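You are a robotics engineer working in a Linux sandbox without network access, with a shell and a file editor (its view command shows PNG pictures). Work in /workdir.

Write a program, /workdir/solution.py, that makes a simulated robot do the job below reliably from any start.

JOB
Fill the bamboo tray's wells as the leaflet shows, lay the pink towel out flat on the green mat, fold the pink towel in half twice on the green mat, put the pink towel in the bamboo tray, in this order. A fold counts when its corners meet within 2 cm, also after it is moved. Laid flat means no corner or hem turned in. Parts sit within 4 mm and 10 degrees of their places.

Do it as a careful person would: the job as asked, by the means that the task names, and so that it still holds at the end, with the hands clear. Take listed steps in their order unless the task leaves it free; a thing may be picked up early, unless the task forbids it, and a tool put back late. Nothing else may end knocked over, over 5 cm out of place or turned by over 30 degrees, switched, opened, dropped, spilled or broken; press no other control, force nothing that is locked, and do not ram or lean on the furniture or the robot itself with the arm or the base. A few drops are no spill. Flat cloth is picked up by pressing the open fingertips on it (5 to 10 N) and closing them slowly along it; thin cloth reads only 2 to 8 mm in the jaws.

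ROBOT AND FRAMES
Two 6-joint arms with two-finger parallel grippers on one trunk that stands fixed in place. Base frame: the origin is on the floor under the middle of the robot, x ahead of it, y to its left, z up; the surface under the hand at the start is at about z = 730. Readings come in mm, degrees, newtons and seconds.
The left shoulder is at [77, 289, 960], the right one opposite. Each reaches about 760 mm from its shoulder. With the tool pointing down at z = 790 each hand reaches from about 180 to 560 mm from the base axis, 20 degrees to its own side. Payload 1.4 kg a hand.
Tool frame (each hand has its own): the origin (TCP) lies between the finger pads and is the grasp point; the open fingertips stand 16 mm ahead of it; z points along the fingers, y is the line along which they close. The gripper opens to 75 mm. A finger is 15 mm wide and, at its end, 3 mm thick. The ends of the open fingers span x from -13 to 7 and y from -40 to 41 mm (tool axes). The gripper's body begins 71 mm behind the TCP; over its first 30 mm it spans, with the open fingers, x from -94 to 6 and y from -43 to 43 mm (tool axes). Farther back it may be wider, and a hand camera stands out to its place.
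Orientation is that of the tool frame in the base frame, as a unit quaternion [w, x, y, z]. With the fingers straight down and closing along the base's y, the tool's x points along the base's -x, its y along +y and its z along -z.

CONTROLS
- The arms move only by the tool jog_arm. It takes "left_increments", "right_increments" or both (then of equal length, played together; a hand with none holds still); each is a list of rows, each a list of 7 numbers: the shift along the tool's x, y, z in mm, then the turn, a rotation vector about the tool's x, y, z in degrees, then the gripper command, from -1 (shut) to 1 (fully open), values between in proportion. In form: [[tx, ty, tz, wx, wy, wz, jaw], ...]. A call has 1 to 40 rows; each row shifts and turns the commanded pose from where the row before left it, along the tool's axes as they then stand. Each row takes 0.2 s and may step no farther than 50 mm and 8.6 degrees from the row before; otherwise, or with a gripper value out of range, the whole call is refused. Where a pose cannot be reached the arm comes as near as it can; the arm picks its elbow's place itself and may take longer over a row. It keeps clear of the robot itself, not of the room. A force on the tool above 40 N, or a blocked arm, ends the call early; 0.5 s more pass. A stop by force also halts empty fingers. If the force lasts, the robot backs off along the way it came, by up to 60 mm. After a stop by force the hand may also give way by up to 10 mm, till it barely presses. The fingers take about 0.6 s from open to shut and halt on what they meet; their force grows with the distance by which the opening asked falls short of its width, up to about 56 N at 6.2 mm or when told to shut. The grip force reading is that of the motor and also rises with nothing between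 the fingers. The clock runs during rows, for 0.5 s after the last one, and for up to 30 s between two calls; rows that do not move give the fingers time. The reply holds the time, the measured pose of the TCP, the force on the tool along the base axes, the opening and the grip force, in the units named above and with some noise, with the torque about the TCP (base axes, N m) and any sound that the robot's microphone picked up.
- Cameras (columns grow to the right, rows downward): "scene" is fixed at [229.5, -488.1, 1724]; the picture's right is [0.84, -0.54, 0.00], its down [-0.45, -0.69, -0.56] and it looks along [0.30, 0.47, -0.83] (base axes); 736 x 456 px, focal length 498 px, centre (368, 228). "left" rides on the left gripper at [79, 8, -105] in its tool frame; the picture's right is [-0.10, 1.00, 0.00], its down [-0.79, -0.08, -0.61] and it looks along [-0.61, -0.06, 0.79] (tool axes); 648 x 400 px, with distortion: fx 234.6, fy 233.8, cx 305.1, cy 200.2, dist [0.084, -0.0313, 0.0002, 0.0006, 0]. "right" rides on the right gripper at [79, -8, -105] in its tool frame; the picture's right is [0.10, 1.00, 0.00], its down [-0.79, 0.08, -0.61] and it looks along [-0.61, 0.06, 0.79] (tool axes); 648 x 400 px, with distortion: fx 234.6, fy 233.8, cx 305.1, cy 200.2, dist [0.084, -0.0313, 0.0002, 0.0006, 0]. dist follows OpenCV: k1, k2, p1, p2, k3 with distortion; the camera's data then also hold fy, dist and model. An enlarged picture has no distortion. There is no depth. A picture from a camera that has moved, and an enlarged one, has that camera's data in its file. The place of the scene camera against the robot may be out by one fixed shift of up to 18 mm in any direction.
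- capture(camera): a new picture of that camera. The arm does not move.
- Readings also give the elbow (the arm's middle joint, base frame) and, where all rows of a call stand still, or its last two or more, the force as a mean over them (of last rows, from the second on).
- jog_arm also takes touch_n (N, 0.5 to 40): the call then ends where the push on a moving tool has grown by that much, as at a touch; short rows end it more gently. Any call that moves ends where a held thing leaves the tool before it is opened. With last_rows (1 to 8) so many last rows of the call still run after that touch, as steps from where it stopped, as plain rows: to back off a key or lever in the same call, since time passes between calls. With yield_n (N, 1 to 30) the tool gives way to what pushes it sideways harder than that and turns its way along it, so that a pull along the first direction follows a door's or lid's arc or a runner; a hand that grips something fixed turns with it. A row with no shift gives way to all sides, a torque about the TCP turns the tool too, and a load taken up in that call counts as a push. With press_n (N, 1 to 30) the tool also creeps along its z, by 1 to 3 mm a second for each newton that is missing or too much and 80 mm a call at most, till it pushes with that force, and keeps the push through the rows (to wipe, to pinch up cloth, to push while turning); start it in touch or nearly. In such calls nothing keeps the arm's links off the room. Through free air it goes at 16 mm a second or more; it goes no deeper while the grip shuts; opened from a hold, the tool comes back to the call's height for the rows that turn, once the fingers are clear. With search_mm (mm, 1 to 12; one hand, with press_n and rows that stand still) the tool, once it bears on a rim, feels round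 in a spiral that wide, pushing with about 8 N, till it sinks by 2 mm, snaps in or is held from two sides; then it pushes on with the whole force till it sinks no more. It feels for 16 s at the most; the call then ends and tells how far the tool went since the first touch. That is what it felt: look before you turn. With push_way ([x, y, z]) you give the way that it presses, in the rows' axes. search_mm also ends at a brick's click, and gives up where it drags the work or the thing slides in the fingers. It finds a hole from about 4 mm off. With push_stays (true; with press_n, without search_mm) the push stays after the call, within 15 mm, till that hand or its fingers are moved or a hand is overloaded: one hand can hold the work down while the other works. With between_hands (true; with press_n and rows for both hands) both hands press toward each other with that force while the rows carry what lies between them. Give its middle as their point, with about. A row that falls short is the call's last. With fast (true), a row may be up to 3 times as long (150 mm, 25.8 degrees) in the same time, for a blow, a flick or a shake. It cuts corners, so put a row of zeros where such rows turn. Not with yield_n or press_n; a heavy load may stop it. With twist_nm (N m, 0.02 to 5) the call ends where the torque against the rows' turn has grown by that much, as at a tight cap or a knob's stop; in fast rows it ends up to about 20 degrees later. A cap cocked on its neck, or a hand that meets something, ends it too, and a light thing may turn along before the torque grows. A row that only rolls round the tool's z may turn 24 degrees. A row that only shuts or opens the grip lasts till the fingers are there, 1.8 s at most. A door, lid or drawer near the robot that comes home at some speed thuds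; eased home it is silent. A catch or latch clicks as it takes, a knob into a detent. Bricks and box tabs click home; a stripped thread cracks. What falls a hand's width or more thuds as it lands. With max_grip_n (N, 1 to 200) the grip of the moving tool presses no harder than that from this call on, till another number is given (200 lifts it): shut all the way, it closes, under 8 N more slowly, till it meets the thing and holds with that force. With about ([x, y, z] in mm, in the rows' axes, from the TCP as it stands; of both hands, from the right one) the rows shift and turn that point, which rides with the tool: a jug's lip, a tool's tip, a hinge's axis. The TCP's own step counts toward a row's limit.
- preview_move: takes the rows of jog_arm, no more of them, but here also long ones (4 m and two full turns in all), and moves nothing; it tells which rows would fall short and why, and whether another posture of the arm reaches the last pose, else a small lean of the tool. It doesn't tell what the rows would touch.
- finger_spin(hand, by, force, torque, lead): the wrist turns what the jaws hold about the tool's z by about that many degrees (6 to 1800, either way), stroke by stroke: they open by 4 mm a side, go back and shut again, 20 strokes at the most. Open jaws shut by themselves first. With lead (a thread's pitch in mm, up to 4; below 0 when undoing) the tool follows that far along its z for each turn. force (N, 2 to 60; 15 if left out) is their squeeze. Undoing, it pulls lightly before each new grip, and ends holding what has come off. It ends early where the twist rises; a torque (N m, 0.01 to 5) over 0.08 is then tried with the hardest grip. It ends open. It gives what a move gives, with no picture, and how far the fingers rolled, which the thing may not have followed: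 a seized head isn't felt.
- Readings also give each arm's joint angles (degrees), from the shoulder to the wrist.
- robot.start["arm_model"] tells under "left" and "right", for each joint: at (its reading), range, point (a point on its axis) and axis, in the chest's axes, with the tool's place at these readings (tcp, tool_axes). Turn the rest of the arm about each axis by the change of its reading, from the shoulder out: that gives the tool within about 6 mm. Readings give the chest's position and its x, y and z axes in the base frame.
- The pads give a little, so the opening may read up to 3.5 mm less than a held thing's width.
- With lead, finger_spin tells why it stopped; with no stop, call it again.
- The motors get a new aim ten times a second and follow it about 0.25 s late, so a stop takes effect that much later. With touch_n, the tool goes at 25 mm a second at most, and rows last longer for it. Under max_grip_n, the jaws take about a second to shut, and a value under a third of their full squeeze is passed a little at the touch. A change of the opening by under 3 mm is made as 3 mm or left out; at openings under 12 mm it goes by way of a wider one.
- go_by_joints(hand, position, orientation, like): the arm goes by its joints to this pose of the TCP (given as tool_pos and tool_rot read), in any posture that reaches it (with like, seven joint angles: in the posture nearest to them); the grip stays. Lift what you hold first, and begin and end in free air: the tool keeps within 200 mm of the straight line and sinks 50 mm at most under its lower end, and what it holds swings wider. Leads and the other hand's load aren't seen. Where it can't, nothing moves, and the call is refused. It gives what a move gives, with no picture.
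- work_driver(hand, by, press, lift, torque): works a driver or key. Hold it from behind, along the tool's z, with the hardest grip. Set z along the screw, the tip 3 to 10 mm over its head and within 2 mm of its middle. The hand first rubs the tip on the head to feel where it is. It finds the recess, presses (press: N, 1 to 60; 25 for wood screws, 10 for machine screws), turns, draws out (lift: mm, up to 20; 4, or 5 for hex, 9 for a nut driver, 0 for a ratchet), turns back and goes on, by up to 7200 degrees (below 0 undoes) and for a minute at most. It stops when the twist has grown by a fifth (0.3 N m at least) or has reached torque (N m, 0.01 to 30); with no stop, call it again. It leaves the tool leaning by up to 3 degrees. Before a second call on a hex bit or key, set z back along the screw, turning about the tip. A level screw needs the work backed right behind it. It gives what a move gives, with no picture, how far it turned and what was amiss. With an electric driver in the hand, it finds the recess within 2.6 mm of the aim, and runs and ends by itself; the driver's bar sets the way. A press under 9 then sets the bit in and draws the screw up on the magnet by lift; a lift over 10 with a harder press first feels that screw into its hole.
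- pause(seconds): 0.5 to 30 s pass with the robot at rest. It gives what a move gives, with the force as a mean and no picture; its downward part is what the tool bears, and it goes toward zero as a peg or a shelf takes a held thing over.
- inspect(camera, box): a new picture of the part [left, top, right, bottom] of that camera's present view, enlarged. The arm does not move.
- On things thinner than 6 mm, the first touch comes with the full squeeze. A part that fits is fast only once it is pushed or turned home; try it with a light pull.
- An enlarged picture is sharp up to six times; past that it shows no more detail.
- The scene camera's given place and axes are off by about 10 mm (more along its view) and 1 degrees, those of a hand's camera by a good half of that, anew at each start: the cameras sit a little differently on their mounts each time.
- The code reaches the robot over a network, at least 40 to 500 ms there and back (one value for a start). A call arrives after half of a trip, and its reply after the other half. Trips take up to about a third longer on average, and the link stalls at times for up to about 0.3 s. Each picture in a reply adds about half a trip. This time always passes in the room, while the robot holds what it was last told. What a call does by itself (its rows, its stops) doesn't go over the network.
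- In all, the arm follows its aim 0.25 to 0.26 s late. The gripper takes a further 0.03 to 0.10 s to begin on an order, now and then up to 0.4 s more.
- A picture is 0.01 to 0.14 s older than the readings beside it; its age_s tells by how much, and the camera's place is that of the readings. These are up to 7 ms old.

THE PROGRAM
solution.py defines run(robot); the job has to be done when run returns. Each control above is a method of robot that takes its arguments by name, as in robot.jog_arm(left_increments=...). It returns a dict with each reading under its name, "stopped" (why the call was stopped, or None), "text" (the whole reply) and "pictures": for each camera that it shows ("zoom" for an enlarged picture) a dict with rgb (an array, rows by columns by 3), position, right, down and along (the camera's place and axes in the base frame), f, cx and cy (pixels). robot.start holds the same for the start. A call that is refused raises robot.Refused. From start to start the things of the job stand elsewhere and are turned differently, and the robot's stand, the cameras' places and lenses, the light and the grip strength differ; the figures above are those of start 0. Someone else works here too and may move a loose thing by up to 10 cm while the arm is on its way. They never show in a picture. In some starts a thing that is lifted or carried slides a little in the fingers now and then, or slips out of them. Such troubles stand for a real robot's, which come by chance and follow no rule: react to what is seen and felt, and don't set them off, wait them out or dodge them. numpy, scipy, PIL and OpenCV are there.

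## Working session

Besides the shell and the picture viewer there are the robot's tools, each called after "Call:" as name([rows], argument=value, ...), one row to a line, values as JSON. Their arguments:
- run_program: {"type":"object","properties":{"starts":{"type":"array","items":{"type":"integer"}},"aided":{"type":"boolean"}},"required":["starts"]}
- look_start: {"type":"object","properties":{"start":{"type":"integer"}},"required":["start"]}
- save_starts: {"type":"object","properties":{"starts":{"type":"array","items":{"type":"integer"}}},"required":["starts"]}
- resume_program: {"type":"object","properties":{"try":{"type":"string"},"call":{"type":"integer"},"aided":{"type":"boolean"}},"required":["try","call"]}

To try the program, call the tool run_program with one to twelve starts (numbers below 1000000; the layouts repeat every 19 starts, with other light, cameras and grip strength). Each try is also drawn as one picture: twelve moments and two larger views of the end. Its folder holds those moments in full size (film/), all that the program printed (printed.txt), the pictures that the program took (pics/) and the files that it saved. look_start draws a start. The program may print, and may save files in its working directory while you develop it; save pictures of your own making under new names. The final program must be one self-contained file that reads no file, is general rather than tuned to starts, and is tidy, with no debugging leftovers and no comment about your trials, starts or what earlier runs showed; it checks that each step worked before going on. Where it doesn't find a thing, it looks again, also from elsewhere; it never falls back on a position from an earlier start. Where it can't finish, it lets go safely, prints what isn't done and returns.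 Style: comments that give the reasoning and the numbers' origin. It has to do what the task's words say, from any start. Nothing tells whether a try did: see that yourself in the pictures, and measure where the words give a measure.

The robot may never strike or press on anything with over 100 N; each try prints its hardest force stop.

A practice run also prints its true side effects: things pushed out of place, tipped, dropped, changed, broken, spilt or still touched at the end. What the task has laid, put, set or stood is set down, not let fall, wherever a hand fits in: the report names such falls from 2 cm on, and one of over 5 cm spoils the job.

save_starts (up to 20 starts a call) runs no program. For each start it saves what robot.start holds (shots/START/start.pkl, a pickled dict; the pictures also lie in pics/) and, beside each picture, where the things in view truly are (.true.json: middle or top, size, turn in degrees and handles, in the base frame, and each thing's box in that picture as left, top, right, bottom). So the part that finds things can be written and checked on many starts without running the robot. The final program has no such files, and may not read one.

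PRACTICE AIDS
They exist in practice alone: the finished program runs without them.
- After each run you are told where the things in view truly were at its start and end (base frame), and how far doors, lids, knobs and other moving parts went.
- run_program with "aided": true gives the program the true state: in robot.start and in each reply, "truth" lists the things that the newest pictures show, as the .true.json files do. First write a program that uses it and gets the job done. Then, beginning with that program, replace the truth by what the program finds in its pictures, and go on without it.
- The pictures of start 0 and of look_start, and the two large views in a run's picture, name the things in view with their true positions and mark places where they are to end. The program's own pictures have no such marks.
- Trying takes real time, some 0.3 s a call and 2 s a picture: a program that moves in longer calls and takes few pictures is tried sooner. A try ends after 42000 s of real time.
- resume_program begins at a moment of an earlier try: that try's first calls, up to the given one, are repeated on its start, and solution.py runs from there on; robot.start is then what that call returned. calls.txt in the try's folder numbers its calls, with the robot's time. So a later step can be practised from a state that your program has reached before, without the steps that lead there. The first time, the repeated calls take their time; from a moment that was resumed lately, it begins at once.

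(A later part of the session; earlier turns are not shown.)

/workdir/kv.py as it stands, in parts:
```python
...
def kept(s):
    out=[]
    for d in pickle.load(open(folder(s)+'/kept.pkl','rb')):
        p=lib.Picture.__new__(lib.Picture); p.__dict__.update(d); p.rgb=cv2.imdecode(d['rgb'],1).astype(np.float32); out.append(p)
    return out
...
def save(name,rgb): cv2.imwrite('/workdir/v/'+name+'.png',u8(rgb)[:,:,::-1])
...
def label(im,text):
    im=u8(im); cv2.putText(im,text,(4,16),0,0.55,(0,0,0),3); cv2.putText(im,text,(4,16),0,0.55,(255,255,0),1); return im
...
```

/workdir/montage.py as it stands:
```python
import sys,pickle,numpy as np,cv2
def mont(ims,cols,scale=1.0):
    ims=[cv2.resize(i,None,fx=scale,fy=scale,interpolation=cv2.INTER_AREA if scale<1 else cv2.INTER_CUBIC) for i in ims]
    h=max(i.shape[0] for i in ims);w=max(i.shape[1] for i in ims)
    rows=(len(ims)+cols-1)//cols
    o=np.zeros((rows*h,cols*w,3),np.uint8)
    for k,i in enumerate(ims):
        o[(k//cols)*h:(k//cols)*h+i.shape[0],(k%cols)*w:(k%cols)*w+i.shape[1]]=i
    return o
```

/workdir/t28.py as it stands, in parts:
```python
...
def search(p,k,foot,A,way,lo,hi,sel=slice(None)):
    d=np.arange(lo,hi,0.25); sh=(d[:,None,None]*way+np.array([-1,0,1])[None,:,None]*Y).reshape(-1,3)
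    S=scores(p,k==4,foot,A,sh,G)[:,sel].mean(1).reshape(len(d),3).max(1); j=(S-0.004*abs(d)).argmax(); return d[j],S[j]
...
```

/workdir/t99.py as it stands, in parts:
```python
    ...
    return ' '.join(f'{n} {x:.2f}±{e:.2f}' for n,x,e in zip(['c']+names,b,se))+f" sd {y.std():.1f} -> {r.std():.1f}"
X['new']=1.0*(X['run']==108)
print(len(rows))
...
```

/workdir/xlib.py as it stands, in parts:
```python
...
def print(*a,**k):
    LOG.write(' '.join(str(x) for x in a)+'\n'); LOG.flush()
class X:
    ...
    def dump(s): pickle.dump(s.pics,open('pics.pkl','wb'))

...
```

```bash
cd /workdir && grep -h "real time" runs/109_*/log.txt | awk '{print int($NF/60)}' | xargs; time python fl.py 095 101 102 104 105 106 108 109 && python - <<'E'
import sys; sys.argv=['x']
from t92 import *
import collections
G=collections.defaultdict(list)
for r in rows:
    q=r['q']
    if r['back'] or abs(q[3,0]-q[2,0])>30 or abs(q[1]).max()>20 or abs(q[2]).max()>40 or q[3,0]>q[2,0]: continue
    G[r['run'][:3]].append([r['drag'],r['mid'],r['late'],q[1,0],q[2,0]-q[3,0],(q[2,0]+q[3,0])/2,q[1,1],q[2,1],q[3,1],r['in3'][0],r['in4'][0],r['in3'][1],r['s3'][0]-r['s4'][0],r['we']])
print('run n  drag mid late L2 gap centre x2 x3 x4 in3 in4 side s34 we')
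for k,v in G.items():
    v=np.array(v); print(k,len(v),' '.join(f'{m:5.1f}±{s:.1f}' for m,s in zip(v.mean(0),v.std(0))))
E
python t92.py 105 109
```

```text
59 53 64 55 59 57 55 69 59 76 65 64
174
run n  drag mid late L2 gap centre x2 x3 x4 in3 in4 side s34 we
095 9  11.9±2.4  -0.1±0.2 -10.8±3.8   1.2±2.6  10.6±3.6  -5.6±1.8  -8.9±2.3  -3.0±4.1   3.6±4.9  28.1±2.5  33.7±2.1  51.4±2.4   1.2±3.1   7.1±0.9
101 11  19.0±3.5  -0.3±0.7  -8.4±5.0  -0.2±1.8  13.7±3.7   5.0±8.5 -10.4±2.7 -10.2±4.7  -5.3±3.1  31.5±3.0  35.1±1.9  51.4±3.0   4.0±10.6   7.4±0.5
102 17  15.6±6.1  -0.3±0.5  -8.3±5.6  -2.1±2.3  16.9±4.8   0.3±9.7  -9.1±2.7  -2.4±6.1   2.8±7.3  29.2±3.2  31.1±3.5  52.4±3.2   9.5±7.6   7.5±0.9
104 15  13.8±3.0   0.0±0.1  -7.5±2.4   3.5±3.7  10.4±4.2  -5.1±6.0  -8.1±2.9  -9.3±7.0  -1.9±11.4  28.1±2.1  34.4±5.0  53.4±3.2   2.6±8.0   6.6±0.3
105 28  16.5±4.9  -0.2±0.7  -8.6±5.5  -0.2±2.0  13.5±5.0   0.0±9.3  -8.9±2.9  -0.7±5.3   5.4±6.5  28.5±2.7  32.1±2.7  53.3±2.4   4.4±5.9   7.1±0.6
106 18  22.1±2.8  -0.9±2.4  -6.3±5.3  -2.4±2.4  17.9±4.3   7.5±6.7  -8.0±1.8  -1.1±7.5   0.5±8.1  28.7±2.5  31.5±1.6  44.5±3.1   7.1±7.6   6.9±1.0
108 18  15.2±3.5  -0.1±0.3  -4.2±1.9  -2.1±3.6  18.4±4.6  -3.1±5.9  -8.2±2.4  -5.6±5.9  -5.4±7.4  29.0±5.3  32.0±3.0  50.5±5.1   4.8±5.9   7.1±0.9
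109 35  19.0±5.4  -0.0±0.1  -5.1±2.1  -0.5±2.5  16.9±4.0  -2.6±4.9  -8.4±3.0  -4.8±6.8  -2.7±5.3  29.1±3.0  32.0±3.0  51.7±4.9   8.5±7.4   8.3±0.5
109_157  dr8/0/-8 in3 34,48 in4 40,43 s3 28,41,16 s4 30,29,10 tz6 w9.0,8.7 te -199,53 L3 5,-1 L4 -10,-1
109_148  dr10/0/-6 in3 33,46 in4 42,39 s3 31,32,21 s4 35,15,11 tz6 w8.4,8.0 te -199,49 L3 -5,-6 L4 -8,3
105_80   dr10/-0/-18 in3 32,52 in4 34,43 s3 31,40,16 s4 28,37,9 tz6 w9.2,6.5 te -63,58 L3 -9,-10 L4 -18,-2
105_87   dr10/2/-7 in3 34,51 in4 39,42 s3 28,45,10 s4 32,36,3 tz6 w10.8,7.3 te -52,55 L3 -4,-3 L4 -12,3
105_83   dr11/0/-17 in3 30,54 in4 35,40 s3 33,44,9 s4 36,28,5 tz4 w7.5,6.0 te -57,60 L3 -5,-1 L4 -11,11
105_83   dr11/0/-11 in3 33,50 in4 37,42 s3 24,45,12 s4 24,41,3 tz5 w9.0,6.2 te -55,57 L3 3,-0 L4 -12,2
105_96   dr12/-0/-10 in3 25,55 in4 30,37 s3 31,49,7 s4 22,34,3 tz9 w8.8,6.8 te -53,61 L3 8,-5 L4 -6,11
109_157  dr12/0/-6 in3 28,51 in4 30,48 s3 29,43,7 s4 21,46,3 tz7 w8.7,8.4 te -195,54 L3 3,-8 L4 -14,-7
109_150  dr12/0/-5 in3 30,52 in4 31,45 s3 32,46,11 s4 24,44,3 tz7 w8.5,8.2 te -198,59 L3 7,-9 L4 -10,-5
109_153  dr12/0/-10 in3 28,51 in4 30,44 s3 26,46,8 s4 21,41,3 tz7 w9.6,8.4 te -197,55 L3 11,-2 L4 -5,-2
105_85   dr12/-1/-23 in3 28,51 in4 29,48 s3 32,44,9 s4 25,46,3 tz7 w8.5,7.6 te -60,61 L3 -7,-2 L4 -22,-3
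105_85   dr13/-0/-15 in3 28,50 in4 31,44 s3 29,43,11 s4 28,42,3 tz6 w9.7,6.9 te -57,56 L3 0,0 L4 -34,2
105_84   dr13/-0/-11 in3 30,53 in4 34,46 s3 28,42,9 s4 28,41,3 tz4 w7.8,6.3 te -60,62 L3 -10,-5 L4 -16,0
109_152  dr13/0/-4 in3 29,53 in4 31,45 s3 35,44,9 s4 27,41,3 tz7 w8.9,8.6 te -198,54 L3 4,-12 L4 -12,-10
105_81   dr13/-0/-17 in3 30,50 in4 35,43 s3 30,40,14 s4 32,38,3 tz7 w10.3,6.1 te -60,55 L3 -11,-14 L4 -17,-9
105_78   dr13/-0/-12 in3 26,50 in4 33,48 s3 33,43,17 s4 33,37,11 tz6 w8.6,6.9 te -55,61 L3 2,-4 L4 -10,-2
105_87   dr13/-0/-11 in3 28,52 in4 31,39 s3 27,42,13 s4 21,38,3 tz6 w7.3,6.6 te -55,57 L3 -3,-6 L4 -10,5
105_90   dr13/0/-12 in3 28,55 in4 35,49 s3 27,46,15 s4 30,44,4 tz7 w9.1,6.7 te -54,59 L3 -3,-5 L4 -10,1
109_143  dr13/0/-8 in3 28,49 in4 33,46 s3 37,40,17 s4 34,39,9 tz7 w9.7,8.7 te -201,51 L3 3,-9 L4 -12,-9
109_159  dr13/0/-3 in3 29,54 in4 33,45 s3 34,41,14 s4 26,43,3 tz6 w8.8,8.2 te -194,65 L3 7,-4 L4 -8,0
109_150  dr13/0/-3 in3 28,50 in4 31,45 s3 33,43,11 s4 27,41,3 tz7 w8.8,8.2 te -200,56 L3 7,-5 L4 -9,-3
105_88   dr14/-0/-10 in3 29,52 in4 30,44 s3 30,40,8 s4 22,38,6 tz7 w9.0,6.9 te -55,61 L3 -2,0 L4 -14,6
109_160  dr14/-0/-7 in3 29,55 in4 34,50 s3 27,45,9 s4 32,43,3 tz4 w8.5,7.8 te -196,63 L3 5,-18 L4 -8,-17
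109_147  dr14/0/-8 in3 31,57 in4 1,29 s3 28,45,28 s4 -1,23,23 tz4 w8.4,7.8 te -187,57 L3 -2,-11 L4 -33,26
105_78   dr14/-0/-5 in3 30,55 in4 32,44 s3 38,43,9 s4 34,35,3 tz6 w8.0,6.5 te -53,65 L3 5,-6 L4 -8,-1
109_143  dr15/0/-4 in3 25,50 in4 31,44 s3 29,43,8 s4 28,39,3 tz8 w8.6,8.4 te -198,54 L3 5,-8 L4 -9,-5
105_85   dr15/0/-12 in3 29,52 in4 33,47 s3 32,45,7 s4 27,45,3 tz6 w10.1,8.5 te -56,60 L3 4,-1 L4 -10,-2
109_147  dr15/0/-3 in3 28,56 in4 31,51 s3 25,51,10 s4 22,49,3 tz7 w9.7,8.4 te -193,61 L3 9,-1 L4 -7,-1
109_153  dr16/0/-6 in3 34,28 in4 30,54 s3 23,26,6 s4 27,49,3 tz7 w8.8,8.4 te -184,62 L3 12,24 L4 -13,-6
105_84   dr17/0/-8 in3 27,52 in4 31,38 s3 22,45,14 s4 22,34,8 tz4 w8.7,6.6 te -52,57 L3 10,-1 L4 -7,7
109_145  dr17/0/-5 in3 31,49 in4 36,43 s3 28,47,5 s4 33,39,3 tz7 w10.8,7.8 te -194,57 L3 -70,-8 L4 -83,-3
105_88   dr17/-0/-8 in3 31,53 in4 31,43 s3 30,36,16 s4 17,36,3 tz8 w8.6,7.8 te -49,62 L3 4,1 L4 -8,7
105_88   dr17/0/-6 in3 31,50 in4 33,40 s3 27,41,20 s4 20,38,3 tz7 w9.0,7.8 te -51,63 L3 7,10 L4 -4,15
105_96   dr17/-0/-5 in3 24,56 in4 30,46 s3 29,40,23 s4 27,38,9 tz8 w8.5,7.9 te -46,66 L3 8,1 L4 -5,7
109_148  dr17/-0/-4 in3 28,49 in4 33,45 s3 30,31,20 s4 17,43,3 tz7 w9.0,8.5 te -190,52 L3 -0,7 L4 -13,8
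105_79   dr18/-0/-5 in3 24,50 in4 30,43 s3 19,48,13 s4 21,43,3 tz5 w9.9,7.1 te -49,60 L3 10,3 L4 -4,4
109_147  dr19/0/-5 in3 35,52 in4 35,46 s3 38,44,10 s4 34,43,3 tz6 w9.5,8.1 te -164,47 L3 10,4 L4 -7,3
109_157  dr19/0/-5 in3 34,51 in4 34,45 s3 30,37,23 s4 17,37,4 tz7 w8.7,8.4 te -182,61 L3 1,-9 L4 -18,-7
109_160  dr20/0/-4 in3 37,53 in4 35,41 s3 27,44,15 s4 10,39,6 tz4 w8.8,8.8 te -182,69 L3 3,-7 L4 -14,0
109_150  dr20/0/-3 in3 29,51 in4 31,43 s3 21,45,7 s4 16,41,3 tz6 w8.2,8.0 te -191,57 L3 8,-1 L4 -14,3
109_158  dr20/-0/-2 in3 32,55 in4 36,42 s3 27,40,21 s4 12,41,3 tz6 w7.6,7.6 te -185,63 L3 10,-6 L4 -9,2
109_145  dr20/-0/-3 in3 28,51 in4 32,45 s3 25,37,17 s4 9,45,3 tz6 w8.7,8.4 te -189,56 L3 9,1 L4 -6,5
105_82   dr21/0/-4 in3 30,56 in4 31,33 s3 30,35,14 s4 15,33,3 tz5 w7.8,6.9 te -45,63 L3 23,5 L4 2,19
109_145  dr21/-0/-3 in3 29,53 in4 31,44 s3 22,44,12 s4 6,45,3 tz7 w9.3,9.0 te -191,57 L3 8,-2 L4 -10,4
105_90   dr21/-2/-7 in3 26,56 in4 29,50 s3 13,52,8 s4 16,47,3 tz7 w8.9,7.7 te -47,61 L3 16,8 L4 -5,10
105_87   dr21/0/1 in3 28,57 in4 33,40 s3 22,46,26 s4 8,40,4 tz6 w8.4,7.3 te -42,60 L3 23,6 L4 6,17
109_158  dr21/0/-2 in3 31,56 in4 34,47 s3 33,35,17 s4 15,44,4 tz6 w7.6,7.4 te -190,63 L3 -34,0 L4 -70,11
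109_153  dr21/0/-6 in3 29,51 in4 32,48 s3 33,41,17 s4 8,51,3 tz6 w9.0,8.8 te -187,60 L3 21,-4 L4 9,-6
105_96   dr22/0/-2 in3 30,56 in4 31,41 s3 30,36,8 s4 14,37,5 tz7 w8.5,7.6 te -42,66 L3 26,-0 L4 8,9
109_145  dr22/0/-10 in3 26,54 in4 30,46 s3 25,39,24 s4 8,40,8 tz7 w9.3,9.0 te -189,58 L3 8,-1 L4 -9,1
109_158  dr22/0/-3 in3 31,52 in4 32,48 s3 24,49,7 s4 14,49,5 tz6 w7.8,7.4 te -185,66 L3 18,-9 L4 -3,-8
105_96   dr22/-0/-1 in3 25,57 in4 30,51 s3 33,25,33 s4 25,22,21 tz8 w7.9,7.0 te -40,68 L3 22,1 L4 3,7
105_81   dr23/-0/-10 in3 28,52 in4 27,43 s3 23,43,4 s4 16,41,3 tz7 w8.7,7.6 te -49,63 L3 12,-5 L4 -10,0
105_83   dr23/0/-4 in3 32,54 in4 34,47 s3 25,44,9 s4 23,39,3 tz5 w8.5,7.5 te -43,66 L3 19,2 L4 2,9
109_158  dr24/-0/-3 in3 30,53 in4 33,47 s3 13,48,10 s4 20,44,3 tz6 w8.4,8.0 te -186,65 L3 2,-7 L4 -17,-4
109_157  dr24/0/-4 in3 30,50 in4 30,47 s3 36,26,17 s4 28,31,7 tz7 w8.4,8.1 te -185,63 L3 3,-10 L4 -14,-8
109_156  dr24/-0/-8 in3 25,52 in4 28,47 s3 33,25,25 s4 25,25,5 tz6 w8.0,7.6 te -189,58 L3 7,-5 L4 -16,-2
109_143  dr24/0/-2 in3 30,51 in4 32,42 s3 34,24,14 s4 16,39,10 tz8 w7.2,6.8 te -185,61 L3 1,-0 L4 -19,6
109_152  dr24/0/-4 in3 34,49 in4 35,42 s3 28,40,19 s4 11,43,7 tz7 w8.6,8.4 te -183,62 L3 1,-5 L4 -19,1
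109_159  dr24/-0/-9 in3 26,55 in4 29,50 s3 29,33,3 s4 18,41,5 tz6 w8.7,8.5 te -185,64 L3 6,-2 L4 -7,4
109_160  dr24/0/-6 in3 28,58 in4 27,51 s3 28,37,13 s4 12,50,3 tz5 w8.8,8.5 te -184,69 L3 1,-12 L4 -21,-7
109_152  dr25/0/-5 in3 31,50 in4 34,47 s3 35,35,21 s4 28,35,4 tz7 w8.9,8.7 te -186,61 L3 -3,-11 L4 -17,-9
105_90   dr25/-0/-2 in3 25,58 in4 30,52 s3 28,49,16 s4 23,44,5 tz8 w8.4,7.7 te -40,68 L3 20,3 L4 7,5
109_156  dr25/0/-5 in3 26,56 in4 28,52 s3 20,47,7 s4 15,46,3 tz7 w8.6,8.4 te -185,64 L3 11,-6 L4 -12,-4
109_159  dr25/-0/-2 in3 26,58 in4 30,54 s3 35,29,27 s4 31,36,6 tz6 w8.7,8.7 te -183,65 L3 7,-5 L4 -6,-5
105_80   dr27/0/-3 in3 25,56 in4 30,49 s3 32,21,26 s4 22,35,15 tz8 w7.2,6.2 te -43,62 L3 23,9 L4 0,14
109_156  dr28/0/-7 in3 25,58 in4 29,48 s3 33,31,29 s4 19,37,7 tz7 w8.2,8.0 te -181,65 L3 5,-12 L4 -13,-8
109_156  dr28/-0/-7 in3 23,54 in4 29,47 s3 32,28,29 s4 19,41,10 tz7 w7.8,7.6 te -182,62 L3 9,-2 L4 -10,1
real	0m16.546s
user	0m2.332s
sys	0m2.416s
```

```bash
cd /workdir && sed -i "s/X\['new'\]=1.0\*(X\['run'\]==108)/X['new']=1.0*(X['run']>=108)/" t99.py && python t99.py; grep -n "FETCH" -A14 runs/109_start160/log.txt | grep -v "shift" | cut -c1-170 | head -60; grep -n "SHEET 3\|UNDO\|INTRAY\|RIM" runs/109_start160/log.txt | cut -c1-160
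```

```text
133
c 14.57±0.34 late -0.28±0.07 sd 4.1 -> 3.9
c 14.64±0.34 drag 0.29±0.06 sd 4.1 -> 3.9
c 14.62±0.33 late -0.16±0.08 drag 0.21±0.07 sd 4.1 -> 3.8
c 14.69±0.32 late -0.04±0.08 drag 0.23±0.07 new 2.89±0.71 sd 4.1 -> 3.7
c 14.69±0.30 late -0.06±0.08 drag 0.14±0.07 in3 -0.13±0.12 in4 -0.39±0.13 new 2.43±0.68 sd 4.1 -> 3.5
c 14.74±0.28 late -0.06±0.08 drag 0.13±0.07 in3 -0.39±0.15 in4 -0.02±0.16 we -0.76±0.39 x3 0.02±0.08 S0 0.45±0.16 s -0.17±0.05 new 2.20±0.74 sd 4.1 -> 3.3
c 14.65±0.32 late 0.03±0.10 c 0.18±0.05 new 3.88±0.80 sd 4.1 -> 3.7
625:#460 1016s FETCH right [ 475.2 -120.5  730. ]
626-#461 1019s   jog 4  l [249.7, 398.6, 980.6] F[1.5, 0.6, 1.4] w74.8 g0.1 
627-#462 1023s   jog 16  r [470.1, -123.3, 869.9] F[1.8, 0.0, -1.1] w75.1 g0.0 
628-#463 1023s observe 1 [72 83  0] 167 5.8
630-#464 1026s   jog 6  r [469.1, -121.5, 786.6] F[-0.6, 0.7, 1.9] w34.3 g0.0 
631-#465 1028s   jog 8 {'press_n': 7, 'push_way': [0.001, 0.001, 1.0]} r [467.9, -122.6, 765.6] F[0.1, 0.0, 6.3] w34.3 g0.0 
632-#466 1031s   jog 8 {'press_n': 7, 'push_way': [-0.005, -0.001, 1.0]} r [467.9, -122.5, 763.7] F[1.1, 1.3, 8.0] w34.3 g0.1 
633-#467 1033s   jog 8 {'press_n': 7, 'push_way': [-0.005, -0.001, 1.0]} r [467.8, -122.5, 763.6] F[1.7, -0.2, 9.1] w34.3 g0.0 
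634-#467 1033s PINCH right pressed [-0.5 -1.3 -5. ] w 34.3  c1[  6. -92.   8.] c0[  31. -100.   20.]
635-#468 1036s   jog 8 {'press_n': 7, 'push_way': [-0.005, -0.001, 1.0]} r [468.2, -122.5, 763.9] F[0.9, 1.7, 4.9] w4.8 g0.0 ['stopped in row 7 (right hand): the held thi
636-#469 1038s   jog 1 {'press_n': 7, 'push_way': [-0.007, 0.001, 1.0]} r [468.1, -123.2, 762.3] F[2.2, 0.4, 8.7] w0.0 g39.3 
637-#470 1038s PINCH right shut [-0.2 -2.  -6.3] w 0.0  c1[  5. -92.   8.] c0[ 26. -95.  23.]
638-#471 1041s   jog 3  r [466.1, -121.3, 763.5] F[-2.8, -1.0, 8.5] w43.2 g0.1 
639-#472 1044s   jog 8  r [465.5, -123.0, 815.9] F[-0.2, 1.0, -0.7] w43.9 g0.1 
--
649:#479 1059s FETCH right [510.6 -98.3 730. ]
650-#480 1062s   jog 4  l [247.0, 398.4, 978.7] F[-0.6, -1.5, -0.2] w74.8 g0.1 
651-#481 1065s   jog 10  r [507.5, -99.1, 867.6] F[-0.8, -0.9, 0.9] w75.1 g0.0 
652-#482 1065s observe 1 [65 76  0] 146 1.7
654-#483 1068s   jog 6  r [502.9, -97.9, 783.7] F[-4.6, -3.2, -0.1] w33.7 g0.2 
655-#484 1069s   jog 2  r [508.2, -96.6, 786.0] F[-0.8, -1.3, 0.3] w33.7 g0.0 
656-#485 1072s   jog 8 {'press_n': 7, 'push_way': [0.089, 0.001, 0.996]} r [507.3, -98.1, 767.1] F[-1.2, -0.1, 4.2] w33.7 g0.0 
657-#486 1074s   jog 8 {'press_n': 7, 'push_way': [0.085, 0.001, 0.996]} r [507.3, -98.6, 763.8] F[-3.6, -0.6, 7.8] w33.7 g0.2 
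658-#487 1077s   jog 8 {'press_n': 7, 'push_way': [0.083, 0.0, 0.997]} r [507.3, -98.6, 763.5] F[-0.6, 0.7, 8.4] w33.7 g0.0 
659-#487 1077s PINCH right pressed [-0.1 -2.6 -3.9] w 33.7  c0[ -18. -106.   21.] c1[ -42. -100.    8.]
660-#488 1081s   jog 8 {'press_n': 7, 'push_way': [0.083, 0.0, 0.997]} r [508.1, -98.8, 762.3] F[-4.6, -2.1, 7.3] w0.0 g39.5 
661-#489 1081s PINCH right shut [ 0.7 -2.9 -5.1] w 0.0  c0[ -9. -96.  23.] c1[-42. -99.   8.]
662-#490 1083s   jog 3  r [508.0, -100.0, 763.0] F[3.4, 2.5, 11.2] w42.8 g0.1 
663-#491 1086s   jog 8  r [507.1, -99.9, 817.1] F[-0.3, -0.7, -1.4] w43.9 g0.2 
--
673:#498 1101s FETCH right [ 516.4 -145.5  730. ]
674-#499 1106s   jog 16  l [249.2, 397.0, 980.9] F[2.9, 0.2, 0.6] w74.8 g0.0 
675-#500 1110s   jog 15  r [510.8, -144.2, 866.5] F[-1.1, -0.6, 0.7] w75.1 g0.0 
676-#501 1110s observe 1 [64 84  0] 152 1.3
678-#502 1113s   jog 6  r [501.1, -148.7, 784.7] F[-0.4, 0.0, 0.2] w34.3 g0.0 
679-#503 1114s   jog 1  r [502.6, -148.1, 785.0] F[-4.4, -2.7, 0.7] w34.3 g0.0 
680-#504 1116s   jog 1  r [504.0, -147.6, 785.5] F[-2.9, -0.5, -0.6] w34.3 g0.1 
681-#505 1118s   jog 8 {'press_n': 7, 'push_way': [0.092, 0.001, 0.996]} r [505.2, -147.4, 766.8] F[0.0, -0.6, 3.8] w34.3 g0.0 
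682-#506 1120s   jog 8 {'press_n': 7, 'push_way': [0.094, 0.001, 0.996]} r [505.1, -147.8, 763.5] F[-0.4, 0.1, 8.3] w34.3 g0.0 
683-#507 1123s   jog 8 {'press_n': 7, 'push_way': [0.094, 0.001, 0.996]} r [505.1, -147.8, 763.3] F[-0.8, 0.9, 7.6] w34.3 g0.0 
684-#507 1123s PINCH right pressed [ 2.1 -1.2 -3.6] w 34.3  c1[-15. -59.   8.] c0[ 11. -60.  23.]
685-#508 1126s   jog 8 {'press_n': 7, 'push_way': [0.094, 0.001, 0.996]} r [505.0, -146.5, 761.9] F[-4.7, -0.6, 8.7] w0.0 g40.1 
686-#509 1126s PINCH right shut [ 2.   0.2 -4.9] w 0.0  c0[  6. -55.  26.] c1[-15. -59.   8.]
687-#510 1129s   jog 3  r [504.5, -145.3, 762.3] F[-0.3, 0.4, 10.5] w43.2 g0.0 
--
698:#518 1147s FETCH right [465.7 -51.1 730. ]
699-#519 1152s   jog 16  l [253.1, 397.1, 979.1] F[0.7, 0.2, 1.2] w74.8 g0.1 
700-#520 1155s   jog 17  r [477.3, -144.2, 922.3] F[-4.7, -1.7, -0.2] w74.8 g0.1 ['right hand out of reach, approached as far as the arm can: row 12 (row 12: joint 4 at i
701-#521 1155s observe 1 [81 87  0] 184 1.0
703-#521 1155s RIM
704-#522 1160s   jog 14  l [266.7, 307.9, 1035.2] F[-0.1, 0.0, -1.5] w74.8 g0.1 r [247.6, -405.5, 975.3] F[2.7, 0.2, 0.5] w74.8 g0.0 
705-#523 1160s observe 1 [98 63  0] 202 0.5
706-#524 1164s   jog 13  l [246.6, 398.4, 977.9] F[0.1, -0.5, 2.0] w74.8 g0.0 r [443.0, -135.3, 948.1] F[-4.5, -1.8, -0.3] w74.8 g0.0 
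707-#525 1164s observe 1 [87 67  0] 195 1.1
708-#526 1169s   jog 17  l [391.0, -4.6, 973.4] F[-3.1, 3.0, -1.9] w74.8 g0.2 r [243.6, -405.4, 978.6] F[2.1, -1.0, 1.1] w74.8 g0.1 
709-#527 1169s observe 1 [71 78  0] 188 7.1
710-#527 1169s SHEET 0 area 29 L [196. 211.] W [144. 147.] gaps [ 1. 15. 12.  4.] wav 4.2 mid [ 513. -102.] dir 74
711-#527 1169s TOWEL seen [[540, -206, 752], [512, -211, 738], [521, -221, 742], [530, -217, 747]] 0.27 top 766.0 sides [31, 14, 11, 15] [26, 21]
712:#527 1169s FETCH right [489.5 -76.5 730. ]
713-#528 1174s   jog 16  l [251.3, 397.1, 980.3] F[2.1, 0.6, 1.0] w74.8 g0.0 
439:#329 675s UNDO w 3.4 left
585:#432 942s SHEET 3 area 31 L [221. 205.] W [141. 148.] gaps [7. 5. 6. 6.] wav 2.2 mid [439. 208.] dir -145
616:#455 1006s SHEET 3 area 31 L [213. 207.] W [159. 142.] gaps [ 5. 16. 17.  8.] wav 6.8 mid [509. -94.] dir -107
624:#460 1016s INTRAY -86.9 72.2 -124.2 92.5
703:#521 1155s RIM
1108:#829 1934s UNDO w 3.7 left
```

```bash
cd /workdir && for s in 147 153; do grep -n "FLAT" -B3 runs/109_start$s/log.txt | grep "SHEET\|TOWEL" | cut -c1-230; grep "F1 \|HEM\|HANG\|SHEET 1" runs/109_start$s/log.txt | cut -c1-170; done; cat kv.py
```

```text
310-#237 353s SHEET 0 area 116 L [417. 421.] W [275. 278.] gaps [ 2.  7.  3. 11.] wav 3.2 mid [421. 194.] dir 84
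311-#237 353s TOWEL seen [[276, 427, 733], [259, 13, 733], [528, -2, 734], [550, 406, 733]] 1.0 top 739.0 sides [414, 269, 408, 274] [497, 489]
858-#640 1269s SHEET 0 area 112 L [403. 400.] W [261. 278.] gaps [0. 6. 7. 2.] wav 10.1 mid [400. 191.] dir 87
859-#640 1269s TOWEL seen [[245, 401, 733], [256, 2, 734], [498, -2, 733], [519, 410, 735]] 0.96 top 755.0 sides [399, 242, 412, 274] [475, 485]
1093-#812 1639s SHEET 0 area 114 L [400. 418.] W [272. 269.] gaps [4. 1. 3. 1.] wav 11.9 mid [407. 179.] dir 86
1094-#812 1639s TOWEL seen [[524, -10, 733], [527, 409, 735], [275, 395, 733], [251, 2, 733]] 0.97 top 750.0 sides [419, 252, 393, 273] [475, 491]
#240 361s HEM [np.float64(134.49999999967903), np.float64(-141.58333333299547)]
#246 382s HEM [np.float64(134.49999999967903), np.float64(-141.8333333329948)]
#258 406s HANG left c0[ -30.   10. -117.] 122 c3[  -2.    4. -125.] 125
#258 406s HANG right c1[ -20.   -6. -116.] 118 c2[  -9.   -9. -127.] 127
#268 431s SHEET 1 area 59 L [412. 411.] W [140. 144.] gaps [2. 6. 1. 0.] wav 14.4 mid [356. 184.] dir 86
#268 431s F1 3 -6
#268 431s F1 3 -5
#643 1279s HEM [np.float64(140.86363636328554), np.float64(-136.66666666632628)]
#651 1297s HEM [np.float64(130.99999999967375), np.float64(-130.54999999967484)]
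#661 1319s HANG left c0[ -28.   12. -117.] 121 c3[   8.    7. -124.] 124
#661 1319s HANG right c2[-24.   5. -99.] 101 c1[ -38.  -25. -123.] 130
#671 1340s SHEET 1 area 60 L [411. 425.] W [138. 139.] gaps [ 2.  2.  1. 12.] wav 11.2 mid [354. 174.] dir 87
#671 1340s F1 1 -9
#671 1340s F1 32 25
#815 1648s HEM [np.float64(136.49999999966624), np.float64(-128.9999999996846)]
#822 1665s HEM [np.float64(141.99999999965272), np.float64(-138.49999999966133)]
#834 1689s HANG left c2[  15.  -18. -104.] 107 c1[  23.   14. -123.] 126
#834 1689s HANG right c3[ -17.  -11. -122.] 124 c0[  -0.  -14. -127.] 128
#844 1715s SHEET 1 area 58 L [406. 416.] W [140. 141.] gaps [1. 4. 1. 5.] wav 3.0 mid [362. 187.] dir 86
#844 1715s F1 -27 15
#844 1715s F1 1 -6
282-#216 391s SHEET 0 area 116 L [415. 409.] W [278. 280.] gaps [2. 7. 3. 7.] wav 2.8 mid [421. 200.] dir 90
283-#216 391s TOWEL seen [[290, 408, 733], [291, -7, 733], [561, -8, 733], [566, 397, 733]] 1.0 top 741.0 sides [415, 270, 405, 276] [496, 488]
589-#443 943s SHEET 0 area 114 L [421. 407.] W [273. 276.] gaps [1. 4. 5. 8.] wav 2.2 mid [413. 213.] dir 87
590-#443 943s TOWEL seen [[544, 9, 738], [559, 406, 734], [293, 425, 733], [271, 10, 738]] 0.99 top 740.0 sides [397, 266, 415, 273] [485, 489]
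995-#738 1626s SHEET 0 area 111 L [407. 404.] W [264. 277.] gaps [2. 4. 6. 2.] wav 3.1 mid [410. 205.] dir 90
996-#738 1626s TOWEL seen [[547, 32, 735], [550, 407, 734], [278, 403, 733], [285, 1, 733]] 0.95 top 759.0 sides [375, 272, 402, 263] [458, 484]
#219 401s HEM [np.float64(137.16666666633358), np.float64(-141.99999999965524)]
#228 419s HEM [np.float64(134.4999999996734), np.float64(-142.3333333329878)]
#240 441s HANG left c0[ -28.   15. -119.] 123 c3[   0.   11. -125.] 126
#240 441s HANG right c1[   1.   -9. -117.] 117 c2[   6.  -10. -126.] 127
#250 466s SHEET 1 area 59 L [412. 417.] W [138. 148.] gaps [1. 3. 1. 2.] wav 14.7 mid [355. 198.] dir 88
#250 466s F1 3 -8
#250 466s F1 3 -7
#446 953s HEM [np.float64(133.99999999967636), np.float64(-136.88888888855828)]
#454 968s HEM [np.float64(135.74999999967213), np.float64(-146.99999999964496)]
#466 992s HANG left c2[ -14.    8. -115.] 116 c1[   0.    9. -123.] 123
#466 992s HANG right c3[ -28.   -8. -118.] 122 c0[  14.   -8. -126.] 127
#476 1016s SHEET 1 area 59 L [413. 410.] W [134. 141.] gaps [0. 4. 4. 1.] wav 15.8 mid [356. 196.] dir 87
#476 1016s F1 3 -3
#476 1016s F1 0 -9
#741 1633s HEM [np.float64(140.1666666663208), np.float64(-138.83333333299078)]
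#750 1652s HEM [np.float64(127.16666666635291), np.float64(-132.08333333300743)]
#762 1673s HANG left c2[  -5.   14. -117.] 118 c1[  17.   14. -122.] 124
#762 1673s HANG right c3[  -0.  -17. -108.] 109 c0[  12.  -12. -145.] 145
#772 1703s SHEET 1 area 59 L [415. 408.] W [146. 148.] gaps [6. 0. 5. 5.] wav 3.2 mid [351. 197.] dir 87
#772 1703s F1 -4 25
#772 1703s F1 -3 -8
"""kept.pkl viewer: kv.py run [sel] [cols] [width]; sel = tag names or indices (comma list, a:b ranges)"""
import sys,pickle,glob,numpy as np,cv2
import lib
from montage import mont
def folder(s):
    g=sorted(glob.glob('/workdir/runs/*'+s)) if not s[0].isdigit() or '_' not in s else sorted(glob.glob('/workdir/runs/'+s))
    return g[-1]
def kept(s):
    out=[]
    for d in pickle.load(open(folder(s)+'/kept.pkl','rb')):
        p=lib.Picture.__new__(lib.Picture); p.__dict__.update(d); p.rgb=cv2.imdecode(d['rgb'],1).astype(np.float32); out.append(p)
    return out
def u8(a): return np.ascontiguousarray(np.clip(a,0,255).astype(np.uint8))
def save(name,rgb): cv2.imwrite('/workdir/v/'+name+'.png',u8(rgb)[:,:,::-1])
def tr(p,name,key='centre'):
    for t in p.truth or []:
        if t['name']==name and key in t: return np.array(t[key])
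def label(im,text):
    im=u8(im); cv2.putText(im,text,(4,16),0,0.55,(0,0,0),3); cv2.putText(im,text,(4,16),0,0.55,(255,255,0),1); return im
def select(K,sel):
    idx=[]
    for s in sel.split(','):
        if ':' in s: idx+=list(range(len(K)))[slice(*[int(x) if x else None for x in s.split(':')])]
        elif s.lstrip('-').isdigit(): idx.append(int(s)%len(K))
        else: idx+=[i for i,p in enumerate(K) if p.tag.startswith(s)]
    return sorted(set(idx))
if __name__=='__main__':
    K=kept(sys.argv[1])
    if len(sys.argv)<3: print(' '.join(f'{i}:{p.tag}#{p.n}' for i,p in enumerate(K))); sys.exit()
    idx=select(K,sys.argv[2]); cols=int(sys.argv[3]) if len(sys.argv)>3 else 3; w=int(sys.argv[4]) if len(sys.argv)>4 else 500
    save('a',mont([label(cv2.resize(K[i].rgb,None,fx=w/K[i].rgb.shape[1],fy=w/K[i].rgb.shape[1],interpolation=cv2.INTER_AREA),f'{i} {K[i].tag} #{K[i].n}') for i in idx],cols))
```

```bash
cd /workdir && cat > t100.py <<'E'
import re,glob,numpy as np,pickle
rows=[]
for f in sorted(sum((glob.glob(f'runs/{r}_*/log.txt') for r in('104','105','106','108','109')),[])):
    L=open(f).read().split('\n')
    for i,l in enumerate(L):
        m=re.search(r'^#(\d+) .*SHEET 0 area (\d+) L \[(.*?)\] W \[(.*?)\] gaps \[(.*?)\] wav ([\d.]+)',l)
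        if not m or int(m[2])<105: continue
        t=re.search(r'\]\] ([\d.]+) top ([\d.]+) sides \[(.*?)\] \[(.*?)\]',L[i+1])
        if not t: continue
        flat=any('FLAT' in x for x in L[i:i+4]); F=[]
        if flat:
            for x in L[i+1:]:
                if ' F1 ' in x: F.append(tuple(map(int,x.split()[-2:])))
                if len(F)==2 or 'SHEET 0' in x: break
        g=lambda s:np.array(s.replace(',',' ').split(),float)
        rows.append(dict(run=f.split('/')[1],n=int(m[1]),area=int(m[2]),L=g(m[3]),W=g(m[4]),gap=g(m[5]).max(),wav=float(m[6]),open=float(t[1]),top=float(t[2])-730,sides=np.sort(g(t[3])),flat=flat,F=F))
pickle.dump(rows,open('flats.pkl','wb'))
A=[r for r in rows if r['flat']]
print(len(rows),len(A))
for r in sorted(A,key=lambda r:(r['open'],-r['top'])):
    bad=max([np.hypot(*x) for x in r['F']],default=0)
    if r['open']<0.985 or r['top']>16 or bad>17: print(r['run'][:3]+r['run'][9:],r['n'],r['area'],r['L'],r['W'],r['gap'],r['wav'],'|',r['open'],r['top'],r['sides'],r['F'])
G=[r for r in A if r['open']>=0.985 and r['top']<=16]
for k,fn in dict(area=lambda r:r['area'],Lmin=lambda r:r['L'].min(),Lsum=lambda r:r['L'].sum(),Wmin=lambda r:r['W'].min(),gap=lambda r:r['gap'],wav=lambda r:r['wav']).items():
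    print(k,len(G),np.percentile([fn(r) for r in G],[0,2,5,10,25,50,75,90,95,100]))
E
python t100.py
```

```text
193 137
109153 738 111 [407. 404.] [264. 277.] 6.0 3.1 | 0.95 29.0 [263. 272. 375. 402.] [(-4, 25), (-3, -8)]
109156 460 112 [417. 393.] [272. 278.] 13.0 8.2 | 0.95 24.0 [267. 271. 379. 415.] [(1, -9), (5, -10)]
109148 258 108 [401. 399.] [269. 272.] 8.0 8.4 | 0.95 20.0 [268. 268. 397. 403.] [(3, -5), (9, -7)]
108137 230 110 [416. 394.] [271. 274.] 10.0 11.0 | 0.95 10.0 [269. 269. 386. 417.] [(-5, 11), (4, -7)]
109157 224 112 [415. 393.] [273. 279.] 11.0 8.7 | 0.96 26.0 [271. 272. 384. 417.] [(3, -7), (6, -5)]
109147 640 112 [403. 400.] [261. 278.] 7.0 10.1 | 0.96 25.0 [242. 274. 399. 412.] [(1, -9), (32, 25)]
109156 627 113 [407. 420.] [267. 267.] 10.0 7.7 | 0.96 21.0 [232. 270. 402. 404.] [(6, -7), (1, -9)]
108141 106 113 [415. 421.] [261. 262.] 10.0 12.8 | 0.96 19.0 [236. 261. 404. 407.] []
109143 398 111 [416. 400.] [274. 273.] 10.0 5.5 | 0.96 14.0 [263. 264. 391. 414.] [(3, -8), (5, -3)]
108141 135 111 [395. 419.] [270. 275.] 7.0 2.2 | 0.96 13.0 [269. 272. 389. 417.] [(2, 22), (-3, -9)]
106102 232 112 [403. 408.] [278. 275.] 13.0 6.4 | 0.97 20.0 [253. 275. 392. 400.] [(-1, -7), (-1, -7)]
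109147 812 114 [400. 418.] [272. 269.] 4.0 11.9 | 0.97 20.0 [252. 273. 393. 419.] [(-27, 15), (1, -6)]
10467 382 113 [409. 409.] [282. 269.] 9.0 5.5 | 0.97 15.0 [266. 276. 399. 416.] [(5, -9), (8, -11)]
10697 316 113 [404. 420.] [270. 272.] 5.0 2.7 | 0.97 13.0 [272. 272. 391. 418.] [(0, -11), (4, -8)]
108140 187 113 [400. 421.] [276. 275.] 6.0 2.7 | 0.97 12.0 [273. 275. 393. 417.] [(1, -6), (2, -10)]
10469 624 111 [417. 406.] [266. 269.] 10.0 4.9 | 0.97 11.0 [266. 266. 403. 417.] [(2, -14), (0, -7)]
108133 253 112 [402. 417.] [270. 268.] 7.0 3.0 | 0.97 11.0 [270. 270. 393. 416.] [(0, -8), (-2, -10)]
108139 103 113 [402. 415.] [278. 272.] 8.0 3.8 | 0.97 11.0 [272. 274. 393. 417.] [(-1, -17), (4, -10)]
109158 687 113 [403. 419.] [269. 273.] 6.0 3.8 | 0.97 11.0 [271. 275. 395. 418.] [(-1, -11), (4, -13)]
109159 465 112 [398. 417.] [272. 271.] 10.0 2.9 | 0.97 11.0 [271. 272. 386. 417.] [(-2, -13), (4, -9)]
10465 291 112 [399. 420.] [271. 278.] 7.0 3.2 | 0.97 10.0 [271. 272. 392. 417.] [(-14, 17), (-15, 41)]
109156 520 115 [404. 421.] [276. 269.] 6.0 2.8 | 0.97 10.0 [271. 271. 394. 418.] [(-1, -11), (2, -4)]
109160 763 112 [399. 420.] [278. 274.] 8.0 3.3 | 0.97 10.0 [270. 273. 390. 417.] [(-1, -12), (-4, -15)]
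109152 549 112 [413. 404.] [271. 268.] 7.0 5.2 | 0.97 9.0 [265. 273. 397. 415.] [(0, -8), (3, -3)]
10582 808 112 [401. 417.] [273. 276.] 6.0 2.8 | 0.97 8.0 [271. 273. 396. 416.] [(1, -23), (0, -10)]
10587 535 113 [404. 420.] [277. 276.] 8.0 3.1 | 0.97 8.0 [271. 273. 396. 417.] [(3, -13), (2, -10)]
10584 222 114 [413. 397.] [276. 279.] 7.0 5.9 | 0.98 23.0 [257. 274. 369. 416.] []
109158 252 111 [391. 415.] [267. 265.] 4.0 10.5 | 0.98 22.0 [270. 271. 378. 417.] [(0, -12), (3, -6)]
108124 75 115 [409. 394.] [276. 281.] 7.0 5.5 | 0.98 18.0 [266. 277. 391. 414.] [(6, -6), (8, -7)]
109152 379 112 [406. 404.] [271. 286.] 11.0 7.2 | 0.98 16.0 [272. 276. 404. 406.] [(2, -8), (1, -9)]
10596 500 113 [410. 412.] [261. 275.] 7.0 7.0 | 0.98 15.0 [271. 273. 398. 412.] [(-1, -13), (6, -10)]
10584 561 114 [407. 420.] [278. 267.] 6.0 2.8 | 0.98 13.0 [269. 276. 400. 418.] [(4, -7), (1, -10)]
106100 218 111 [398. 423.] [274. 271.] 10.0 4.3 | 0.98 13.0 [268. 274. 390. 418.] [(0, -9), (7, -2)]
109156 974 114 [407. 422.] [271. 275.] 7.0 3.1 | 0.98 13.0 [271. 273. 391. 419.] [(4, -10), (-3, -13)]
10470 450 116 [418. 411.] [276. 278.] 7.0 2.3 | 0.98 12.0 [273. 275. 405. 414.] [(1, -9), (7, -4)]
10465 618 112 [400. 421.] [268. 270.] 7.0 2.7 | 0.98 11.0 [271. 271. 391. 417.] [(2, -5), (-3, -15)]
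10475 446 115 [404. 419.] [270. 279.] 5.0 2.7 | 0.98 11.0 [273. 273. 396. 417.] [(-1, -5), (5, -7)]
10578 297 113 [403. 417.] [271. 272.] 7.0 2.6 | 0.98 11.0 [271. 273. 395. 415.] [(2, -11), (1, -12)]
10585 400 114 [420. 406.] [277. 272.] 8.0 3.4 | 0.98 11.0 [265. 273. 403. 414.] [(0, -9), (3, -6)]
10587 695 114 [416. 402.] [273. 279.] 8.0 4.0 | 0.98 11.0 [270. 274. 395. 417.] [(1, -5), (5, -9)]
10588 463 113 [418. 401.] [268. 274.] 7.0 2.7 | 0.98 11.0 [267. 271. 394. 416.] [(2, -10), (-1, -6)]
108133 102 112 [401. 417.] [274. 274.] 9.0 3.1 | 0.98 11.0 [272. 273. 391. 417.] [(-3, -13), (1, -7)]
109158 385 113 [404. 417.] [278. 270.] 6.0 2.8 | 0.98 11.0 [272. 273. 397. 415.] [(1, -4), (1, -13)]
10471 280 113 [411. 417.] [268. 276.] 8.0 2.6 | 0.98 10.0 [270. 273. 405. 416.] [(4, -10), (4, -5)]
10580 257 113 [418. 401.] [277. 277.] 6.0 3.0 | 0.98 10.0 [274. 274. 399. 418.] [(1, -12), (3, -9)]
10587 368 114 [405. 419.] [266. 275.] 4.0 6.2 | 0.98 10.0 [271. 272. 397. 416.] [(1, -5), (5, -17)]
109145 561 113 [412. 420.] [268. 275.] 10.0 3.7 | 0.98 10.0 [271. 271. 398. 417.] [(0, -4), (4, -8)]
109157 558 114 [406. 424.] [274. 271.] 7.0 3.4 | 0.98 10.0 [269. 271. 398. 417.] [(0, -3), (-3, -9)]
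10464 477 113 [407. 419.] [273. 270.] 7.0 1.8 | 0.98 9.0 [272. 273. 394. 417.] [(0, 18), (3, -14)]
106100 105 113 [411. 410.] [275. 277.] 12.0 8.7 | 0.98 9.0 [260. 269. 398. 402.] [(-2, 16), (2, -6)]
106107 80 114 [414. 410.] [279. 272.] 11.0 5.3 | 0.98 9.0 [268. 271. 404. 416.] [(-3, -11), (3, -4)]
108140 76 115 [419. 406.] [279. 275.] 9.0 3.3 | 0.98 9.0 [268. 270. 401. 415.] [(2, -7), (6, -6)]
109157 853 115 [419. 405.] [279. 280.] 8.0 2.6 | 0.98 9.0 [273. 275. 396. 416.] [(-2, -6), (2, -3)]
10477 440 113 [406. 419.] [265. 270.] 6.0 5.9 | 0.99 14.0 [270. 273. 397. 417.] [(-7, -26), (-1, -8)]
10596 613 114 [409. 420.] [270. 269.] 6.0 3.0 | 0.99 11.0 [268. 271. 399. 417.] [(5, -6), (-1, -18)]
10596 227 117 [415. 418.] [276. 280.] 10.0 3.4 | 1.0 9.0 [271. 273. 412. 414.] [(-5, 18), (2, -12)]
area 84 [112. 112. 113. 113. 114. 115. 115. 116. 116. 117.]
Lmin 84 [400.   402.   403.   405.   406.   409.   411.25 413.7  415.   417.  ]
Lsum 84 [812.   815.66 818.   819.3  823.   826.   830.   834.   835.   838.  ]
Wmin 84 [261.   264.66 267.15 269.3  272.   275.   277.   278.   278.85 280.  ]
gap 84 [ 3.    4.66  5.    6.    6.    8.    9.   10.   11.   12.  ]
wav 84 [1.7   1.866 2.1   2.2   2.8   3.25  4.025 5.14  5.57  9.   ]
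```

```bash
cd /workdir && cat > t101.py <<'E'
from kv import *
import sys
ims=[]
for a in sys.argv[1:]:
    run,n=a.split(':'); K=kept(run); n=int(n)
    P=[p for p in K if p.tag=='look' and n-3<=p.n<=n][-2:]
    for p in P: ims.append(label(p.rgb,f'{run} #{p.n}'))
save('a',mont(ims,2))
E
python t101.py 109_start147:640 109_start147:812 109_start153:738
```

```text
(no output)
```

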